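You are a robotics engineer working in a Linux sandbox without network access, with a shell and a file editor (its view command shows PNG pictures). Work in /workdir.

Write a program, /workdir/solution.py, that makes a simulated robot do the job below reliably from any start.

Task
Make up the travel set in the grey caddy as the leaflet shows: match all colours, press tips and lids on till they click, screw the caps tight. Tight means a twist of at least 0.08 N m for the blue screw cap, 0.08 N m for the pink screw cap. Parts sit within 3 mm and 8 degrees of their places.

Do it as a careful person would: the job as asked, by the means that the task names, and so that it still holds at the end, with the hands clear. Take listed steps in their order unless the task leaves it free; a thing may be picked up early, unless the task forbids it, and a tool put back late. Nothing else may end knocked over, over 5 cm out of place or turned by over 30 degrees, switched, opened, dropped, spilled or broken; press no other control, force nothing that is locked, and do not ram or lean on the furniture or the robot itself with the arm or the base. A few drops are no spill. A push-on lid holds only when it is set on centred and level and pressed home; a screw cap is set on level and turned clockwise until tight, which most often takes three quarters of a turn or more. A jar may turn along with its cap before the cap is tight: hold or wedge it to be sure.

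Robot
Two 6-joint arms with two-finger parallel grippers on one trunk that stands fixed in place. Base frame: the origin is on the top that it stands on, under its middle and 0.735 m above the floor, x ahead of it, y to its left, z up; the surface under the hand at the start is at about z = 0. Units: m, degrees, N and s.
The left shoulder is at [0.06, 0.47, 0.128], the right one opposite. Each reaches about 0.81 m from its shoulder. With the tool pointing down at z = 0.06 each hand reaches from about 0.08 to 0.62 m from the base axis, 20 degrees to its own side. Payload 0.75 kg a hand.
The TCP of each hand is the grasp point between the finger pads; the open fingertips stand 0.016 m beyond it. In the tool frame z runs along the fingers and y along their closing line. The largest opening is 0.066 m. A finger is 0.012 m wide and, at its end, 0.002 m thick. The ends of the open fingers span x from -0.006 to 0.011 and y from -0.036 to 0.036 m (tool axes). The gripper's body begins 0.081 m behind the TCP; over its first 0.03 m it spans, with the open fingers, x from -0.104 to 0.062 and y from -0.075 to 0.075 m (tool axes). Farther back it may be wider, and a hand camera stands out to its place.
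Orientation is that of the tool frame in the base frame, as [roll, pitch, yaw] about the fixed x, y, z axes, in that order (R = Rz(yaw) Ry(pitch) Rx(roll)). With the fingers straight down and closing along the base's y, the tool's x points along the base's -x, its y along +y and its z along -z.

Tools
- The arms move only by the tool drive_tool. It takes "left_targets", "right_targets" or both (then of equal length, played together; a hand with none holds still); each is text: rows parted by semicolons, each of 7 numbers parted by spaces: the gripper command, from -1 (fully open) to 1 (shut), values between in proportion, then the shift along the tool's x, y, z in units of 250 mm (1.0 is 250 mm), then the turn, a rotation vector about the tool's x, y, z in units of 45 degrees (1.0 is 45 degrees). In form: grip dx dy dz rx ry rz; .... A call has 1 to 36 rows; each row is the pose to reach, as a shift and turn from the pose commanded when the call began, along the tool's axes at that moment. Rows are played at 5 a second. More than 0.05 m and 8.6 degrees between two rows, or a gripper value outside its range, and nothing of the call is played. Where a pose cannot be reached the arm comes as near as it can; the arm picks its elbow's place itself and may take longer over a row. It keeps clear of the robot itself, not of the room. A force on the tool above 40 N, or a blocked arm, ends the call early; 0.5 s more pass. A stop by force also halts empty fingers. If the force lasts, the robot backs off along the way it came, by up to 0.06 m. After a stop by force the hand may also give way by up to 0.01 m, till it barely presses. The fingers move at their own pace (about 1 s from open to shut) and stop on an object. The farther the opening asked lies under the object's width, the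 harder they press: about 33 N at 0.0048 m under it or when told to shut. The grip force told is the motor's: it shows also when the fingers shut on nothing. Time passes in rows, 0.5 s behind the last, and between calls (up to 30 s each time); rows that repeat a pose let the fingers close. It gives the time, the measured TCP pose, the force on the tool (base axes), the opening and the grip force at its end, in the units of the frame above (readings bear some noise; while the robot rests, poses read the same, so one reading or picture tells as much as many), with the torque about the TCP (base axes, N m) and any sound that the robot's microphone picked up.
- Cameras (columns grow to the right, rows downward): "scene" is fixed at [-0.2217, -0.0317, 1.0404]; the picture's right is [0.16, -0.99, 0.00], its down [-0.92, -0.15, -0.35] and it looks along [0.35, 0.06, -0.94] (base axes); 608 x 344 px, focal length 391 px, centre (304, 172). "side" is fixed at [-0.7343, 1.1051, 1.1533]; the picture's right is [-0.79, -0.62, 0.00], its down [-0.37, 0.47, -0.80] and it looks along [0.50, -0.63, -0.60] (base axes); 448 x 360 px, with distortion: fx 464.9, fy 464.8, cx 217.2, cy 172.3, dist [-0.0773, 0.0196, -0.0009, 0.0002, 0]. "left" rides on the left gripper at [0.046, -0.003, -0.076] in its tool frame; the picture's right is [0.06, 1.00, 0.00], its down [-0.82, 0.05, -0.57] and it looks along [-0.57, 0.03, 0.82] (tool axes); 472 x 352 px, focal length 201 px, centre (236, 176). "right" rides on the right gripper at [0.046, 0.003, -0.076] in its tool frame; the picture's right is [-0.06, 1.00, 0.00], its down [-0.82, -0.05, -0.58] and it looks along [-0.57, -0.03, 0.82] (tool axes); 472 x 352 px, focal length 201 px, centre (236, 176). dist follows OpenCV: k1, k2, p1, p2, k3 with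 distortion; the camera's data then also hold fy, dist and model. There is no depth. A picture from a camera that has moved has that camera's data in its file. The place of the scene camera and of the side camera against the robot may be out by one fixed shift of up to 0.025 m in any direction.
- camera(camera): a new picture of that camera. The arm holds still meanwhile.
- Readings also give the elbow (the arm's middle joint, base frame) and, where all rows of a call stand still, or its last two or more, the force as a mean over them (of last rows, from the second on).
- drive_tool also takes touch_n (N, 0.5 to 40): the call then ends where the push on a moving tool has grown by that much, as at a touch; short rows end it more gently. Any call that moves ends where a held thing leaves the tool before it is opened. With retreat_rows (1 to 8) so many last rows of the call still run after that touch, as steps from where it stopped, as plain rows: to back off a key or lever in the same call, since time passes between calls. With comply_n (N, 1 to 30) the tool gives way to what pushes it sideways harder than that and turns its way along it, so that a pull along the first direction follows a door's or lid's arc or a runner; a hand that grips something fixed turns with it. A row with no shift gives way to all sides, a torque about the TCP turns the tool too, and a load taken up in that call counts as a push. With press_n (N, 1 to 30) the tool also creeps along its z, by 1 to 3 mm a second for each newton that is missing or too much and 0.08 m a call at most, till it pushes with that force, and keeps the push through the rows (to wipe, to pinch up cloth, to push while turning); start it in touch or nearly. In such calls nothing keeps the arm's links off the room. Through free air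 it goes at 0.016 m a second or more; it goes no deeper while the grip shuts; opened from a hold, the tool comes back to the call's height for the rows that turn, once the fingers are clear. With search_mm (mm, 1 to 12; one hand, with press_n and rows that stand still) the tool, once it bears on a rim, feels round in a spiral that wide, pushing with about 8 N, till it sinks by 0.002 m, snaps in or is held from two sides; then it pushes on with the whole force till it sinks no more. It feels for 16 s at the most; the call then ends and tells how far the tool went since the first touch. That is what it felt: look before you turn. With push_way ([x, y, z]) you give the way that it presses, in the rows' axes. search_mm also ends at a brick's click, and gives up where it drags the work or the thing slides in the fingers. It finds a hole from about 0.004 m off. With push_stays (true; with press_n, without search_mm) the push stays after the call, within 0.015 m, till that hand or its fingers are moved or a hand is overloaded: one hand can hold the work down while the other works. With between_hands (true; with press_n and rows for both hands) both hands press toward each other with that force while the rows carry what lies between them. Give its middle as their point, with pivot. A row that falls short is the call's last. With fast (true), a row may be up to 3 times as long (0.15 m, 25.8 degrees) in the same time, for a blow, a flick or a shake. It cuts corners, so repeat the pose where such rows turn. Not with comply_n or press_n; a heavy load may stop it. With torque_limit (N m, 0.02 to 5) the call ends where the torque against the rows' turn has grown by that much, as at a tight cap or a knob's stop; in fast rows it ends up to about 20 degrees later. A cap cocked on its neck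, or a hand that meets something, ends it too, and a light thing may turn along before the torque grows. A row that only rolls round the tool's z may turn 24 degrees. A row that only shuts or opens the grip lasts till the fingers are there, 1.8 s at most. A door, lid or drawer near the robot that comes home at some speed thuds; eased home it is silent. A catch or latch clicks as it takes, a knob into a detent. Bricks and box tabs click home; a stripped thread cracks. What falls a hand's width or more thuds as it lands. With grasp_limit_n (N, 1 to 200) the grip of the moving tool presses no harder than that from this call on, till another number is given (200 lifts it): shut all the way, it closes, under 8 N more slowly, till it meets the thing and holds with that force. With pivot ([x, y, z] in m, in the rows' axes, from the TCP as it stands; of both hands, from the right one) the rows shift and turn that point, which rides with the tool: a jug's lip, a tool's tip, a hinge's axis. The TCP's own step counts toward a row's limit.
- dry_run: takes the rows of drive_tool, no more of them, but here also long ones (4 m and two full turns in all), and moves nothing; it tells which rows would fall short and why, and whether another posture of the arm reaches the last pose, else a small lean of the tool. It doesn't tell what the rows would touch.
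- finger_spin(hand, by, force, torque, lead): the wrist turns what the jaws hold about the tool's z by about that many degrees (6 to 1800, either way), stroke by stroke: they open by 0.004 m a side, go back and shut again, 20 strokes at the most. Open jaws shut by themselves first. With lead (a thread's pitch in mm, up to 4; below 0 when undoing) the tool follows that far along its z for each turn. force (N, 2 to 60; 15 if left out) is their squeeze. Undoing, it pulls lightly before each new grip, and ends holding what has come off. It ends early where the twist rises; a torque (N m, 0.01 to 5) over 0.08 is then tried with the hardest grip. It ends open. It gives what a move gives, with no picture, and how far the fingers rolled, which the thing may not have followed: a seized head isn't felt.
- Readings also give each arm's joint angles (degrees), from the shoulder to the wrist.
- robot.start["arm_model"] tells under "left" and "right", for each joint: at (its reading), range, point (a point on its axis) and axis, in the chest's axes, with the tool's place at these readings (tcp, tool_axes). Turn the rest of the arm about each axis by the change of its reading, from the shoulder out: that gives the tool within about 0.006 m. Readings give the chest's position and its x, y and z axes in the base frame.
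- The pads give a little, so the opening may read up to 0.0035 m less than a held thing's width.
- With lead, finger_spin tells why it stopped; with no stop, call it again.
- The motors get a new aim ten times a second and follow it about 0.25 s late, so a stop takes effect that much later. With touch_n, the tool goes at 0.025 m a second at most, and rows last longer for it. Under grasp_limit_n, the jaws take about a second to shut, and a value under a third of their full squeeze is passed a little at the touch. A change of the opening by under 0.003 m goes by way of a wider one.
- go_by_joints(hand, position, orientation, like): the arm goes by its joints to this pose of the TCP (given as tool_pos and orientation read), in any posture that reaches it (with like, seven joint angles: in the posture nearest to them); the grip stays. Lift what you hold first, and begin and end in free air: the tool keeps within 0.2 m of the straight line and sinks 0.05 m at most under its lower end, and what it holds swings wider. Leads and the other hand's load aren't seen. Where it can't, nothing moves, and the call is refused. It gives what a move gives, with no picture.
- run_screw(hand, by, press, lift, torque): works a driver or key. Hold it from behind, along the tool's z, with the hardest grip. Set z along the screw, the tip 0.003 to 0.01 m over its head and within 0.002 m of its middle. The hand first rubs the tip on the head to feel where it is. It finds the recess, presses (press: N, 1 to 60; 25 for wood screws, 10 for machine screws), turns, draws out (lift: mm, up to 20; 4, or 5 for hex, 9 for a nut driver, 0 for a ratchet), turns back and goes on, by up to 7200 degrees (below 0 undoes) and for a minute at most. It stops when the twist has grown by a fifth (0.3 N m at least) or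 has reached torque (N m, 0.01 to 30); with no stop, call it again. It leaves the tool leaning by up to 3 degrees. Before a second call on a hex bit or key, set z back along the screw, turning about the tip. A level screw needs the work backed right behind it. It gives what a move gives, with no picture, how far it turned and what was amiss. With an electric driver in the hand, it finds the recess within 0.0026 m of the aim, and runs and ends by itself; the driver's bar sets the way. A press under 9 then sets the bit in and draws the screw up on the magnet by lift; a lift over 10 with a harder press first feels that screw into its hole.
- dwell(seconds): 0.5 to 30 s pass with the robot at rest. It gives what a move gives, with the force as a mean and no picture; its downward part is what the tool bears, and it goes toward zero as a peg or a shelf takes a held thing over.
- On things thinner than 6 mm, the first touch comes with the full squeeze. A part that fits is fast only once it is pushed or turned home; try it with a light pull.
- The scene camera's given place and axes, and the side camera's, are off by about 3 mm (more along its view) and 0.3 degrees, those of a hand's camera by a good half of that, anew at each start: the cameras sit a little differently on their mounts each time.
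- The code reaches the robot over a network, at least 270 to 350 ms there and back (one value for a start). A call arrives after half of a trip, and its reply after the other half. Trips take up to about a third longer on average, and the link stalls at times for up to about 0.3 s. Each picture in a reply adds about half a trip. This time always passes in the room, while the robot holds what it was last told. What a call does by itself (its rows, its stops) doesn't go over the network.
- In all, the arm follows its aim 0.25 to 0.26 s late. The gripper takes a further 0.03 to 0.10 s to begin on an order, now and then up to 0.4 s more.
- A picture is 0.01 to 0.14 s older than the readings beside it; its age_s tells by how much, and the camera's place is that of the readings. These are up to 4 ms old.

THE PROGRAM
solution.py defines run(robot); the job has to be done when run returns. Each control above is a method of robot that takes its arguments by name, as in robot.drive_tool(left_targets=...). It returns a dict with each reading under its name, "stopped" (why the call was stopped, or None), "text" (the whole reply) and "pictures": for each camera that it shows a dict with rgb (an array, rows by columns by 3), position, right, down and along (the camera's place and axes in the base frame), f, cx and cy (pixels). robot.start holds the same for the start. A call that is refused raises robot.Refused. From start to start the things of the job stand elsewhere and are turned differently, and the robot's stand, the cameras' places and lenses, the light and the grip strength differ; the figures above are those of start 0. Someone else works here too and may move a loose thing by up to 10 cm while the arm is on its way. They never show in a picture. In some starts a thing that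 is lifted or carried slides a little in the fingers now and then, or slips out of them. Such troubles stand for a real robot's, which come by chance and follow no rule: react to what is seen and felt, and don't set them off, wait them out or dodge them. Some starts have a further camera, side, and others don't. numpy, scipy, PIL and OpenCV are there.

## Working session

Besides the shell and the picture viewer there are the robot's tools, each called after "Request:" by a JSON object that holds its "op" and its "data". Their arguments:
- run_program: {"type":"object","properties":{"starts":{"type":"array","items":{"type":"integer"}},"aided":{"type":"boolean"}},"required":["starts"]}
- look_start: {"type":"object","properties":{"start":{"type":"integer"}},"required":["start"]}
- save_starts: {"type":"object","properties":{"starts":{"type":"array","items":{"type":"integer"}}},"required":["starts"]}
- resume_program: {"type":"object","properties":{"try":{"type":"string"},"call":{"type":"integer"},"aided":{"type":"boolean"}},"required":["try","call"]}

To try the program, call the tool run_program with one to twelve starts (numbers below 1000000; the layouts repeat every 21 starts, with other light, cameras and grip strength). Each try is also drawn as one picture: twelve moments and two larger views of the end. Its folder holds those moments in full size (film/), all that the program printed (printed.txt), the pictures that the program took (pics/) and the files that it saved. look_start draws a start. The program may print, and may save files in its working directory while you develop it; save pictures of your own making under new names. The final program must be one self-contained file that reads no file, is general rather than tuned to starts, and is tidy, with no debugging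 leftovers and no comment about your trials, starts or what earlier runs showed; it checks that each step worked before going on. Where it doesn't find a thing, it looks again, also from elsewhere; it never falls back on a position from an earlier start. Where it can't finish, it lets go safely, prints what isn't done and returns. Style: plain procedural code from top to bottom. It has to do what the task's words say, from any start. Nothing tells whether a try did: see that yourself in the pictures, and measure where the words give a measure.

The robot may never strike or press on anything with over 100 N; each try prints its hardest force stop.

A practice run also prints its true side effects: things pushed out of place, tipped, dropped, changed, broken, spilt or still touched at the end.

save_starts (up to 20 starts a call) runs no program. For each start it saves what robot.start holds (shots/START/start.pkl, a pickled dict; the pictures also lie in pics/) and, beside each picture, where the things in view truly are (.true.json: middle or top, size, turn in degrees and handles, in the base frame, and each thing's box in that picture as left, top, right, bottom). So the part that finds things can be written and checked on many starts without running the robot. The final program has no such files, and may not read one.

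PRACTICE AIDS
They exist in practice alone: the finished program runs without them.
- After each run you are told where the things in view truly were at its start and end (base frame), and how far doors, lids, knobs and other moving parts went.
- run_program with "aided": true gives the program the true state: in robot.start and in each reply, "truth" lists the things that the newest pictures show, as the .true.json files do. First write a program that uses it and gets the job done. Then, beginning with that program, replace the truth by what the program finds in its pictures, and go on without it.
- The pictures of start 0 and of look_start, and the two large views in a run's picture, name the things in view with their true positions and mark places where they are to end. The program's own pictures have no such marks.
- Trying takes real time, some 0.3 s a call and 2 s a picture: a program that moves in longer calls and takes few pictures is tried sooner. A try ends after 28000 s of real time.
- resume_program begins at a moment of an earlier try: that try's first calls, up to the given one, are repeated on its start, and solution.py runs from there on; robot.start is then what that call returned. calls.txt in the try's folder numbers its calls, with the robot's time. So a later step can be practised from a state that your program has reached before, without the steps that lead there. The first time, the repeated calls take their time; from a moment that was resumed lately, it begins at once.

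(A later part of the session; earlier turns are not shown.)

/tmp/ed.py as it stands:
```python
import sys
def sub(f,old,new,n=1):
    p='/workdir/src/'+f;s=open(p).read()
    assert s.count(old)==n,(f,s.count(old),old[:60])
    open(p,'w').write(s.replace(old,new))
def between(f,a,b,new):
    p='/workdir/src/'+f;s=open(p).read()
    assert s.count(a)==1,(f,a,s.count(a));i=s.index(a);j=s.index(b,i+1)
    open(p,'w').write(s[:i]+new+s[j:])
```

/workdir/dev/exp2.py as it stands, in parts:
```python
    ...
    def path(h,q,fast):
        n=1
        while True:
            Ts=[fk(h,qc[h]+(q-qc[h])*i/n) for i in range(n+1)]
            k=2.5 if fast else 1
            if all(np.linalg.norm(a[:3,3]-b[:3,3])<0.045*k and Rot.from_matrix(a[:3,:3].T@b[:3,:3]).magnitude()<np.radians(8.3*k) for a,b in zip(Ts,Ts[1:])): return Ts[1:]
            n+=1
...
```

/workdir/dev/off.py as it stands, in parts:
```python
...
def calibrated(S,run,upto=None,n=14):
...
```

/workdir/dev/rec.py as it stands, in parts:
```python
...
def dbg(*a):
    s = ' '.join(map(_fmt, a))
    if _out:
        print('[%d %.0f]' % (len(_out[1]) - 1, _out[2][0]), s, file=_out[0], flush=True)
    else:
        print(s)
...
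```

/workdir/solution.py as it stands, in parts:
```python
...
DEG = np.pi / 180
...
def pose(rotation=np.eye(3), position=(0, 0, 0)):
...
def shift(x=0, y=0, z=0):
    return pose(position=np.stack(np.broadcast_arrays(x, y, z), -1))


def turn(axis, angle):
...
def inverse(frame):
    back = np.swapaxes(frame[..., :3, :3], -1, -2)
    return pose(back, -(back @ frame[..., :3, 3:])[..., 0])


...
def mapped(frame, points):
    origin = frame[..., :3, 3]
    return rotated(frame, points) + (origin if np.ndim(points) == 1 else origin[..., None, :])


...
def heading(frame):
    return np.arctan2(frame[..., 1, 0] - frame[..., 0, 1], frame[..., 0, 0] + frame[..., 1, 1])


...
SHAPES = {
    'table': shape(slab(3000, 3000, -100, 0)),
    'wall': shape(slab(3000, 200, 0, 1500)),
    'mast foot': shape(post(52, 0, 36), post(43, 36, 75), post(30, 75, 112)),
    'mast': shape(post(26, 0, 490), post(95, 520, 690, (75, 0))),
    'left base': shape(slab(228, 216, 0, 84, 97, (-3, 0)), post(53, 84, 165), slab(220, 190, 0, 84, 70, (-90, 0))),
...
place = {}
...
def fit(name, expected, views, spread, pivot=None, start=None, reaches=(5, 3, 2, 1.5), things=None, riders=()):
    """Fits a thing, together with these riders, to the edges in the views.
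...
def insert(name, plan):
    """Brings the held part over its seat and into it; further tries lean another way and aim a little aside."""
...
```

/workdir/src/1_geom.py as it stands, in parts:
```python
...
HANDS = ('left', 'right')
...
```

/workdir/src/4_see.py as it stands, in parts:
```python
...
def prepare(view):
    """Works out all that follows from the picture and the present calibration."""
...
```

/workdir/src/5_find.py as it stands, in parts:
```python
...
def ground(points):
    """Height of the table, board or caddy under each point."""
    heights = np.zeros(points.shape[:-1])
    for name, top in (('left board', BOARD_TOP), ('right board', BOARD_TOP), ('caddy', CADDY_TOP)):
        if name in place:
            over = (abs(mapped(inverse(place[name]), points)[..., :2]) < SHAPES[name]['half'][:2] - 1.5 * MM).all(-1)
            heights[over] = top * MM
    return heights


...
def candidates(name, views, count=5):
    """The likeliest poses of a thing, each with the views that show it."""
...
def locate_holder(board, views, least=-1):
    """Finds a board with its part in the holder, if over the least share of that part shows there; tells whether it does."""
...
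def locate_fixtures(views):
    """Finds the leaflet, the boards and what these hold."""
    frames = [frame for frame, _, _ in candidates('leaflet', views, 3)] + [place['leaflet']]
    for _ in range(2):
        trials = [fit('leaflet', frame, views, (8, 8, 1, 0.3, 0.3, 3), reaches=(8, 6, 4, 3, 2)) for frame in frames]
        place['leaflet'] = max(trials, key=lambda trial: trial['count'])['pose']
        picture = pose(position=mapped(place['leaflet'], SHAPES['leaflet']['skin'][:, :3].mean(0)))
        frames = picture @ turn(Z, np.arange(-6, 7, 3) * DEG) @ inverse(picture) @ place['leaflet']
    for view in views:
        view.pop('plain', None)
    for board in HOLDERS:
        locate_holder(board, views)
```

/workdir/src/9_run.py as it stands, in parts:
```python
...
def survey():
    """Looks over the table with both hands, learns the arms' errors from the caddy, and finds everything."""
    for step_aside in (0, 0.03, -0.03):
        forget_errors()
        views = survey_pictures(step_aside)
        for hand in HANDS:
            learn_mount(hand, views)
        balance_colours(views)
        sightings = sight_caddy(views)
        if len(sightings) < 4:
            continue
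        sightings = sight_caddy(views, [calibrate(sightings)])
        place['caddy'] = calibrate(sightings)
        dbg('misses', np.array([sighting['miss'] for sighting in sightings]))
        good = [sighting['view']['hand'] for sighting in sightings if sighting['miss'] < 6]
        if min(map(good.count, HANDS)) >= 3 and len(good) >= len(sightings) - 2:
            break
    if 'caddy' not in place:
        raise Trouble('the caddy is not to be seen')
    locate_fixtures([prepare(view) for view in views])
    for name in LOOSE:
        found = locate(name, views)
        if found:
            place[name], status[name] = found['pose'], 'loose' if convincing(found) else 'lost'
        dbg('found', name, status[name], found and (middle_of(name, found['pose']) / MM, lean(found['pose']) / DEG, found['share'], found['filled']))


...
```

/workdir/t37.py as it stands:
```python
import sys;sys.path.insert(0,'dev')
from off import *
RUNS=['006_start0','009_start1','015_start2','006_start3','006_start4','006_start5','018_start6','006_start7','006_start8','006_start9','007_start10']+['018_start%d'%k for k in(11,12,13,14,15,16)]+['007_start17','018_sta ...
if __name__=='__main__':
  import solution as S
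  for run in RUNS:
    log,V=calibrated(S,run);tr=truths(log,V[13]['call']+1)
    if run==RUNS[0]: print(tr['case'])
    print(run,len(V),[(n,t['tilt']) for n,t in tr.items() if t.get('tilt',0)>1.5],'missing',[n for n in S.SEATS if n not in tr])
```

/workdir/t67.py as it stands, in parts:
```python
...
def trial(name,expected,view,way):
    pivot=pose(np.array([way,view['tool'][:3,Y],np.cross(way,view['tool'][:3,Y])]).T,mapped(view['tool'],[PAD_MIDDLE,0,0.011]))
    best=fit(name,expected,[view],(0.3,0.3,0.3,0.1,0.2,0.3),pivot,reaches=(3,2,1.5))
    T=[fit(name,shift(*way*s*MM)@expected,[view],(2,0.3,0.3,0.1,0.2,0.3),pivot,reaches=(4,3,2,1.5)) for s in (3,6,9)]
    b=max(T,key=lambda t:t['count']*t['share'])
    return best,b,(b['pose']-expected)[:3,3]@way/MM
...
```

View /workdir/v/a.png

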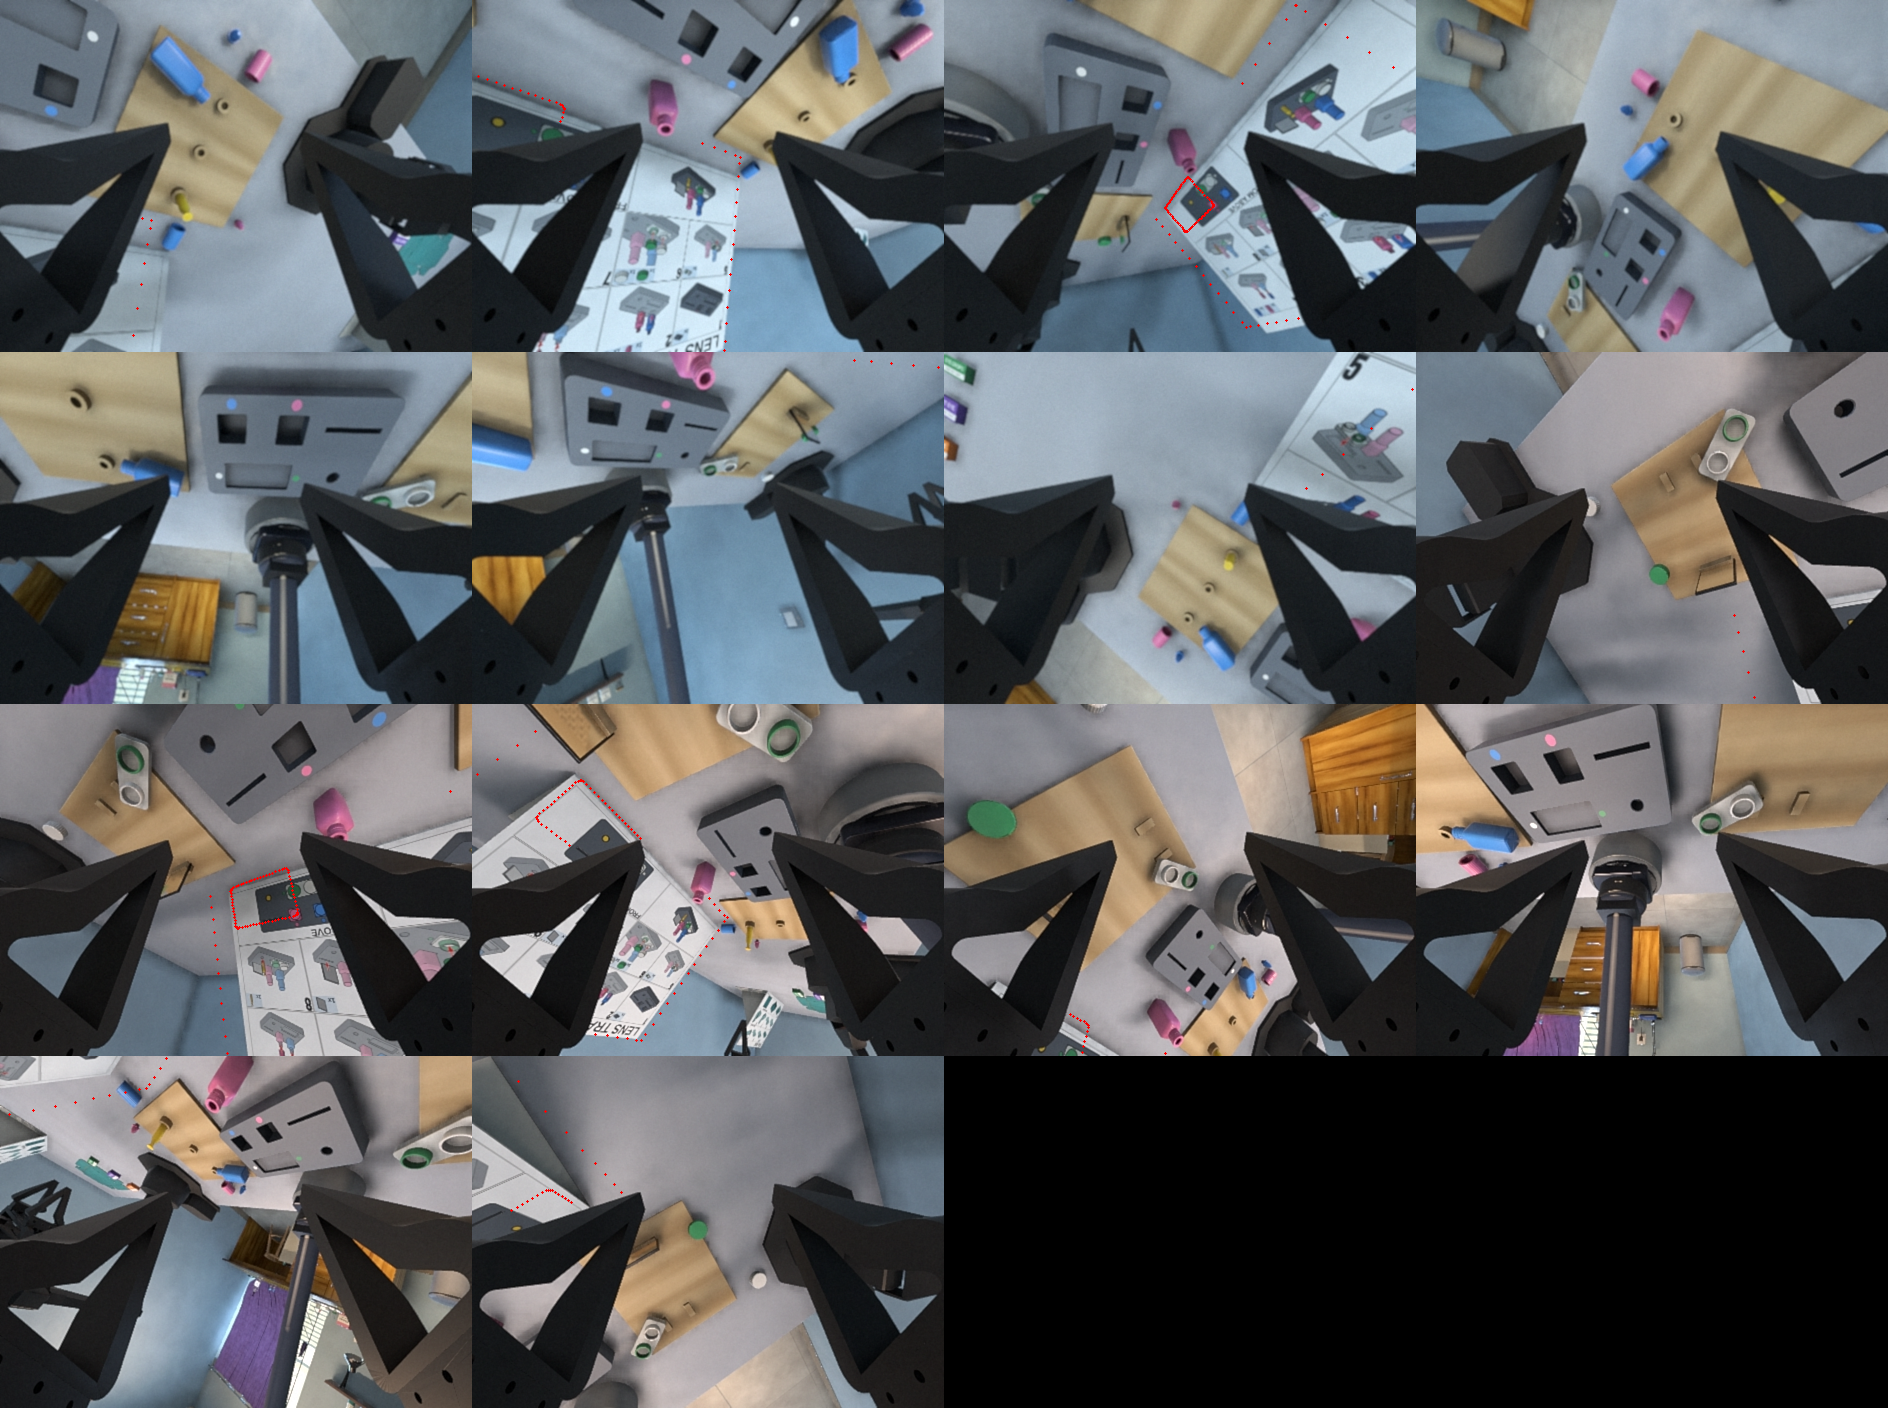

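```bash
cd /workdir; export OMP_NUM_THREADS=1 OPENBLAS_NUM_THREADS=1; cat > /tmp/e3.py <<'E'
import sys; sys.path.insert(0,'/tmp')
from ed import *
between('5_find.py',"    frames = [frame for frame, _, _ in candidates('leaflet'","    for view in views:\n        view.pop('plain'",'''    def fitted(frame):
        return fit('leaflet', frame, views, (8, 8, 1, 0.3, 0.3, 3), reaches=(8, 6, 4, 3, 2))

    best = fitted(place['leaflet'])
    around = shift(*np.mgrid[0:0.05:0.02, -0.05:0.06:0.025, 0:1].reshape(3, -1)) @ place['leaflet']
    for frame in [frame for frame, _, _ in candidates('leaflet', views, 3)] + list(around):
        picture = pose(position=mapped(frame, SHAPES['leaflet']['skin'][:, :3].mean(0)))
        turned = picture @ turn(Z, np.arange(-102, -77, 4) * DEG - heading(frame)) @ inverse(picture) @ frame
        best = max([best, *map(fitted, turned)], key=lambda trial: trial['count'])
        if best['share'] > 0.55:
            break
    dbg('  leaflet', best['share'], best['count'])
    place['leaflet'] = fitted(best['pose'])['pose']
''')
E
python3 /tmp/e3.py; ./build.sh dev/rec.py dev/aid.py; cat > t109.py <<'E'
import sys,glob;sys.path.insert(0,'dev')
from off import *
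import solution as S
from t37 import RUNS
runs=RUNS+[r[5:] for r in sorted(glob.glob('runs/02[6]*')+glob.glob('runs/030*'))]
for run in runs[int(sys.argv[1])::2]:
    out=[];S.dbg=lambda *a:out.append(a)
    log,V=calibrated(S,run);V=V[:14];t0=time.time();S.locate_fixtures(V);F=S.place['leaflet']@S.inverse(S.LEAFLET_PANEL)
    a=[o for o in out if 'leaflet' in o[0]][0]
    print(run,np.round(F[:3,3]*1000),round(S.heading(F)/S.DEG,1),'%.2f %.0f %.1fs'%(a[1],a[2],time.time()-t0))
E
python3 t109.py 0 > /tmp/f1.txt 2>&1 & python3 t109.py 1 > /tmp/f2.txt 2>&1; wait; grep -hv miss /tmp/f1.txt /tmp/f2.txt | sort | cut -c1-100 | paste - -
```

```text
2505 solution.py
006_start0 [391. -44.  -1.] -85.6 0.87 502 2.8s	006_start3 [359. -39.  -0.] -90.4 0.84 506 3.0s
006_start4 [391. -40.  -0.] -88.5 0.81 523 2.8s	006_start5 [390. -17.  -1.] -92.7 0.83 475 2.9s
006_start7 [386.   7.  -1.] -91.8 0.74 391 2.8s	006_start8 [387.  11.   0.] -86.3 0.81 418 2.8s
006_start9 [393.  10.  -1.] -82.7 0.86 480 2.9s	007_start10 [386.  51.  -1.] -90.9 0.57 271 2.8s
007_start17 [387.  15.  -1.] -88.7 0.85 455 2.9s	009_start1 [382. -30.  -1.] -91.3 0.86 542 2.8s
015_start2 [360. -35.  -0.] -90.6 0.83 572 2.9s	018_start11 [364.  23.  -1.] -90.7 0.77 510 2.9s
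018_start12 [384. -23.  -1.] -89.4 0.84 510 2.9s	018_start13 [377.  36.  -1.] -89.8 0.76 457 2.8s
018_start14 [392.  -7.  -0.] -86.8 0.82 456 2.9s	018_start15 [367. -41.  -1.] -93.0 0.83 556 3.1s
018_start16 [375. -10.  -1.] -90.1 0.84 540 2.8s	018_start18 [374. -37.   0.] -88.1 0.71 408 3.0s
018_start19 [395.  31.  -1.] -86.1 0.87 435 2.9s	018_start6 [371.  59.  -1.] -91.4 0.82 420 2.7s
026_start100 [375.  -9.   1.] -89.9 0.81 527 2.7s	026_start101 [387.  15.  -0.] -88.8 0.84 438 2.9s
026_start102 [374. -37.  -1.] -88.2 0.80 441 2.9s	026_start103 [394.  31.  -1.] -86.0 0.88 454 2.7s
026_start105 [391. -43.  -0.] -85.5 0.81 470 2.9s	026_start106 [382. -29.  -0.] -91.1 0.83 523 2.8s
026_start107 [360. -35.  -0.] -90.6 0.83 566 2.9s	026_start108 [359. -38.   0.] -90.3 0.86 505 2.9s
026_start109 [391. -40.  -1.] -88.4 0.88 561 2.9s	026_start110 [390. -17.  -1.] -92.7 0.77 431 2.8s
026_start111 [371.  58.  -1.] -91.4 0.83 404 2.6s	026_start20 [391. -16.  -0.] -93.1 0.82 450 2.8s
030_start112 [386.   8.  -1.] -91.6 0.77 421 2.9s	030_start113 [386.  11.   0.] -86.1 0.82 429 2.9s
030_start114 [392.  11.  -1.] -82.6 0.85 466 2.8s	030_start115 [386.  51.  -1.] -90.9 0.81 386 2.9s
030_start116 [364.  23.  -1.] -90.7 0.83 549 3.0s	030_start117 [384. -23.  -1.] -89.4 0.87 531 2.9s
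030_start118 [377.  36.  -1.] -89.7 0.75 451 2.9s	030_start119 [392.  -7.  -0.] -86.8 0.82 467 2.9s
030_start120 [368. -41.  -0.] -93.0 0.84 563 3.0s	030_start121 [375. -10.  -0.] -90.1 0.83 542 2.9s
030_start122 [387.  15.  -1.] -88.7 0.84 443 2.8s	030_start123 [374. -37.  -1.] -88.3 0.79 445 2.8s
```

```bash
cd /workdir; sed -n '276,400p' src/5_find.py
```

```text
    """Whether anything stands close enough for the part to lean on; a flat part needs something low under its higher side."""
    points = mapped(frame, SHAPES[name]['centre'] + SHAPES[name]['half'] * np.mgrid[-1:1:9j, -1:1:9j, -1:1:9j].reshape(3, -1).T)
    points = points[(points - middle_of(name, frame))[:, :2] @ frame[:2, Z] * frame[Z, Z] * flat <= 0]
    points[:, Z] = ground(points) + 4.5 * MM
    return distance(points, all_but(name, *(FURNITURE if flat else ())), 0.004).min() < 0.004


def settled(name, frame, leaning):
    """The pose in which a part found about so would rest on a level face; None if it leans too much for that."""
    tilt = min(RESTS[kind(name)][0] + RESTS[kind(name)][1][:kind(name) in HELD_UPRIGHT], key=lambda tilt: abs(tilt * DEG - lean(frame)))
    slack = {'tip': 30, 'applicator': 12, 'mirror': 12, 'cap': 11, 'bottle': 4, 'lid': 13, 'case': 3.5}[kind(name)]
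    up = rotated(inverse(frame), UP)
    side = unit(up * [1, 1, 0])
    if kind(name) in ('bottle', 'mirror'):
        side = np.round(side)
    wanted = unit(side * np.sin(tilt * DEG) + UP * np.cos(tilt * DEG))
    about = centre_of(name, frame)
    swing = unit(np.cross(rotated(frame, wanted), UP)) * np.arccos(min(up @ wanted, 1))
    level = nudged(about, np.r_[0, 0, 0, swing]) @ inverse(about) @ frame
    points = mapped(level, SHAPES[name]['hull'])
    lowest = points[points[:, Z] < points[:, Z].min() + 1.5 * MM]
    drop = min(points[:, Z].min() - np.percentile(ground(lowest), (25, 75), method='nearest'), key=abs)
    return None if drop < -6 * MM or leaning and (length(swing) > slack * DEG or drop > 6 * MM) else raised(level, -drop)


def turned_over(name, frame):
    about = shift(*SHAPES[name]['centre'])
    return frame @ about @ turn(X, np.pi) @ inverse(about)


def wrong_way_round(name, frame, views, uneven=0.22):
    """Whether the views show the hollow of a cap or lid at the other end; the closed end is all of one tone."""
    votes = 0
    for view in views:
        for sign, end in ((-1, frame), (1, turned_over(name, frame))):
            tones, weight = ring_tones(view, end @ turn(X, np.pi), HOLLOW[kind(name)], all_but(name))
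            votes += sign * weight * np.clip(np.median(np.ptp(tones, axis=0)) - uneven, -0.1, 0.15)
    return votes > 0


def fit_loose(name, expected, views, reaches):
    """Fits a loose part; one that is found to rest on a level face, or has nothing to lean on, is taken to do so exactly."""
    found = fit(name, expected, views, (4, 4, 2, 6, 6, 8), centre_of(name, expected), reaches=reaches)
    if kind(name) in HOLLOW and wrong_way_round(name, found['pose'], views):
        expected = turned_over(name, expected)
        found = fit(name, expected, views, (4, 4, 2, 6, 6, 8), centre_of(name, expected), turned_over(name, found['pose']))
    leaning = may_lean(name, found['pose'])
    if leaning and kind(name) == 'lid':
        # A lid has much the same outline whichever way it leans.
        about = centre_of(name, found['pose'])
        tipped = about @ turn(Z, np.arange(0, 360, 60) * DEG) @ turn(X, 22 * DEG) @ shift(*-SHAPES[name]['centre'])
        trials = [fit(name, frame, views, (4, 4, 2, 6, 6, 8), about, reaches=(4, 3, 2, 1.5)) for frame in dropped(name, tipped)]
        trials = [trial for trial in trials if may_lean(name, trial['pose'], flat=True)]
        found = max([found] + trials, key=lambda trial: trial['count'] * trial['share'])
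        leaning = may_lean(name, found['pose'], flat=True) and abs(np.sin(lean(found['pose']))) > np.sin(14 * DEG)
    level = settled(name, found['pose'], leaning)
    if level is not None:
        firm = fit(name, level, views, (3, 3, 1.5, 0.2, 0.2, 3), centre_of(name, level), reaches=(4, 3, 2, 1.5))
        if not leaning or firm['count'] > (0.6 if kind(name) in ('tip', *HELD_UPRIGHT) else 0.85) * found['count']:
            found = firm
    if kind(name) not in SYMMETRY:
        found['pose'] = found['pose'] @ turn(Z, -heading(inverse(expected) @ found['pose']))
    return found


def lookalikes(name, frame, views):
    """Poses that cover the part's colour just as well, as far as their edges make them worth a try."""
    if name == 'case':
        ring = shift(*SHAPES[name]['skin'][:, :3].mean(0))
        spun = upright(frame @ ring) @ turn(Z, np.arange(0, 360, 15) * DEG) @ inverse(ring)
        near = sorted(views, key=lambda view: -len(edges_in_view(name, frame, view, {})[0]) / length(view['camera'][:3, 3] - frame[:3, 3]))
        trials = [fit(name, other, near[:4], (2, 2, 2, 8, 8, 8), frame @ ring, reaches=(5, 4, 2), things={}) for other in spun]
        return [trial['pose'] for trial in sorted(trials, key=lambda trial: -trial['share'])[:2]]
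    return [frame]


def locate(name, views):
    """The best fit of a loose part anywhere in these views, or None."""
    best = None
    for frame, own, maps in [(other, own, maps) for frame, own, maps in candidates(name, views, {'case': 2, 'white lid': 10}.get(name, 5))
                             for other in lookalikes(name, frame, own)]:
        found = fit_loose(name, frame, own, (4, 3, 2, 1.5))
        gain, area = coverage(name, found['pose'], own, maps)
        found.update(merit=max(gain, 0) * found['share'] ** 2, filled=gain / (area + 1e-6), views=len(own))
        if not best or found['merit'] > best['merit']:
            best = found
    return best


def locate_holder(board, views, least=-1):
    """Finds a board with its part in the holder, if over the least share of that part shows there; tells whether it does."""
    name, spot = HOLDERS[board]
    frames = [frame @ turn(Z, quarter * DEG) for frame, _, _ in candidates(board, views, 2) for quarter in (0, 90)]
    trials = [fit(board, frame, views, (15, 15, 1, 0.2, 0.2, 8), reaches=(14, 10, 6, 4, 2)) for frame in frames]
    trials += [fit(board, place[board], views, (5, 5, 1, 0.2, 0.2, 3), reaches=(6, 4, 2))] if board in place else []
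    if not trials:
        return False
    best = max(trials, key=lambda trial: trial['count'])
    frames = [upright(best['pose']) @ turn(Z, half * DEG) @ shift(z=-best['pose'][Z, 3]) for half in (0, 180)]
    held = [fit(name, frame @ shift(*np.array(spot) * MM), views, (2, 2, 1, 1, 1, 2), reaches=(4, 3, 2, 1.5)) for frame in frames]
    k = int(held[1]['count'] > held[0]['count'])
    dbg('  holder', name, held[k]['share'], held[k]['count'], held[k]['pose'])
    if held[k]['count'] <= least * max(held[k]['total'], 100):
        return False
    place[board], place[name], status[name] = frames[k], held[k]['pose'], 'loose'
    return True


def locate_fixtures(views):
    """Finds the leaflet, the boards and what these hold."""
    def fitted(frame):
        return fit('leaflet', frame, views, (8, 8, 1, 0.3, 0.3, 3), reaches=(8, 6, 4, 3, 2))

    best = fitted(place['leaflet'])
    around = shift(*np.mgrid[0:0.05:0.02, -0.05:0.06:0.025, 0:1].reshape(3, -1)) @ place['leaflet']
    for frame in [frame for frame, _, _ in candidates('leaflet', views, 3)] + list(around):
        picture = pose(position=mapped(frame, SHAPES['leaflet']['skin'][:, :3].mean(0)))
        turned = picture @ turn(Z, np.arange(-102, -77, 4) * DEG - heading(frame)) @ inverse(picture) @ frame
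        best = max([best, *map(fitted, turned)], key=lambda trial: trial['count'])
        if best['share'] > 0.55:
            break
    dbg('  leaflet', best['share'], best['count'])
    place['leaflet'] = fitted(best['pose'])['pose']
    for view in views:
        view.pop('plain', None)
```

```bash
cd /workdir; cat > /tmp/e4.py <<'E'
import sys; sys.path.insert(0,'/tmp')
from ed import *
sub('5_find.py','"""Finds the leaflet, the boards and what these hold."""','"""Finds the leaflet, the boards and what these hold; tells whether the leaflet showed."""')
sub('5_find.py','''        locate_holder(board, views)
''','''        locate_holder(board, views)
    return best['share'] > 0.4
''')
sub('9_run.py','''        if min(map(good.count, HANDS)) >= 3 and len(good) >= len(sightings) - 2:
''','''        if locate_fixtures([prepare(view) for view in views]) and min(map(good.count, HANDS)) >= 3 and len(good) >= len(sightings) - 2:
''')
sub('9_run.py','''    locate_fixtures([prepare(view) for view in views])
    for name''','''    for name''')
sub('9_run.py','''        if len(sightings) < 4:
            continue
''','''        if len(sightings) < 4:
            place.pop('caddy', None)
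            continue
''')
E
python3 /tmp/e4.py; grep -n "def prepare" -A16 src/4_see.py; sed -n 48,75p src/9_run.py; ./build.sh dev/rec.py dev/aid.py
```

```text
35:def prepare(view):
36-    """Works out all that follows from the picture and the present calibration."""
37-    arm = arms[view['hand']]
38-    view['camera'] = camera_of(view)
39-    view['tool'] = tool_pose(view['hand'], view['q'])
40-    view['rgb'] = np.minimum(view['raw'] * arm['balance'], 255).astype(np.float32)
41-    fingers = np.zeros(view['rgb'].shape[:2], np.uint8)
42-    for side in (1, -1):
43-        outline = (FINGER_OUTLINE + [0, view['width'] / 2, 0]) * [1, side, 1]
44-        cv2.fillPoly(fingers, [np.round(pixels(view, mapped(inverse(arm['mount']), outline))).astype(np.int32)], 1)
45-    rim = cv2.dilate(fingers, np.ones((19, 19), np.uint8)) * (view['raw'].max(2) < 70)
46-    view['fingers'] = cv2.dilate(np.maximum(cv2.erode(fingers, np.ones((3, 3), np.uint8)), rim), np.ones((3, 3), np.uint8))
47-    view['tones'] = {}
48-    return view
49-
50-
51-def joints_in_picture(view):
        travel(hand, home(hand))
    return views


def survey():
    """Looks over the table with both hands, learns the arms' errors from the caddy, and finds everything."""
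    for step_aside in (0, 0.03, -0.03):
        forget_errors()
        views = survey_pictures(step_aside)
        for hand in HANDS:
            learn_mount(hand, views)
        balance_colours(views)
        sightings = sight_caddy(views)
        if len(sightings) < 4:
            place.pop('caddy', None)
            continue
        sightings = sight_caddy(views, [calibrate(sightings)])
        place['caddy'] = calibrate(sightings)
        dbg('misses', np.array([sighting['miss'] for sighting in sightings]))
        good = [sighting['view']['hand'] for sighting in sightings if sighting['miss'] < 6]
        if locate_fixtures([prepare(view) for view in views]) and min(map(good.count, HANDS)) >= 3 and len(good) >= len(sightings) - 2:
            break
    if 'caddy' not in place:
        raise Trouble('the caddy is not to be seen')
    for name in LOOSE:
        found = locate(name, views)
        if found:
            place[name], status[name] = found['pose'], 'loose' if convincing(found) else 'lost'
2506 solution.py
```

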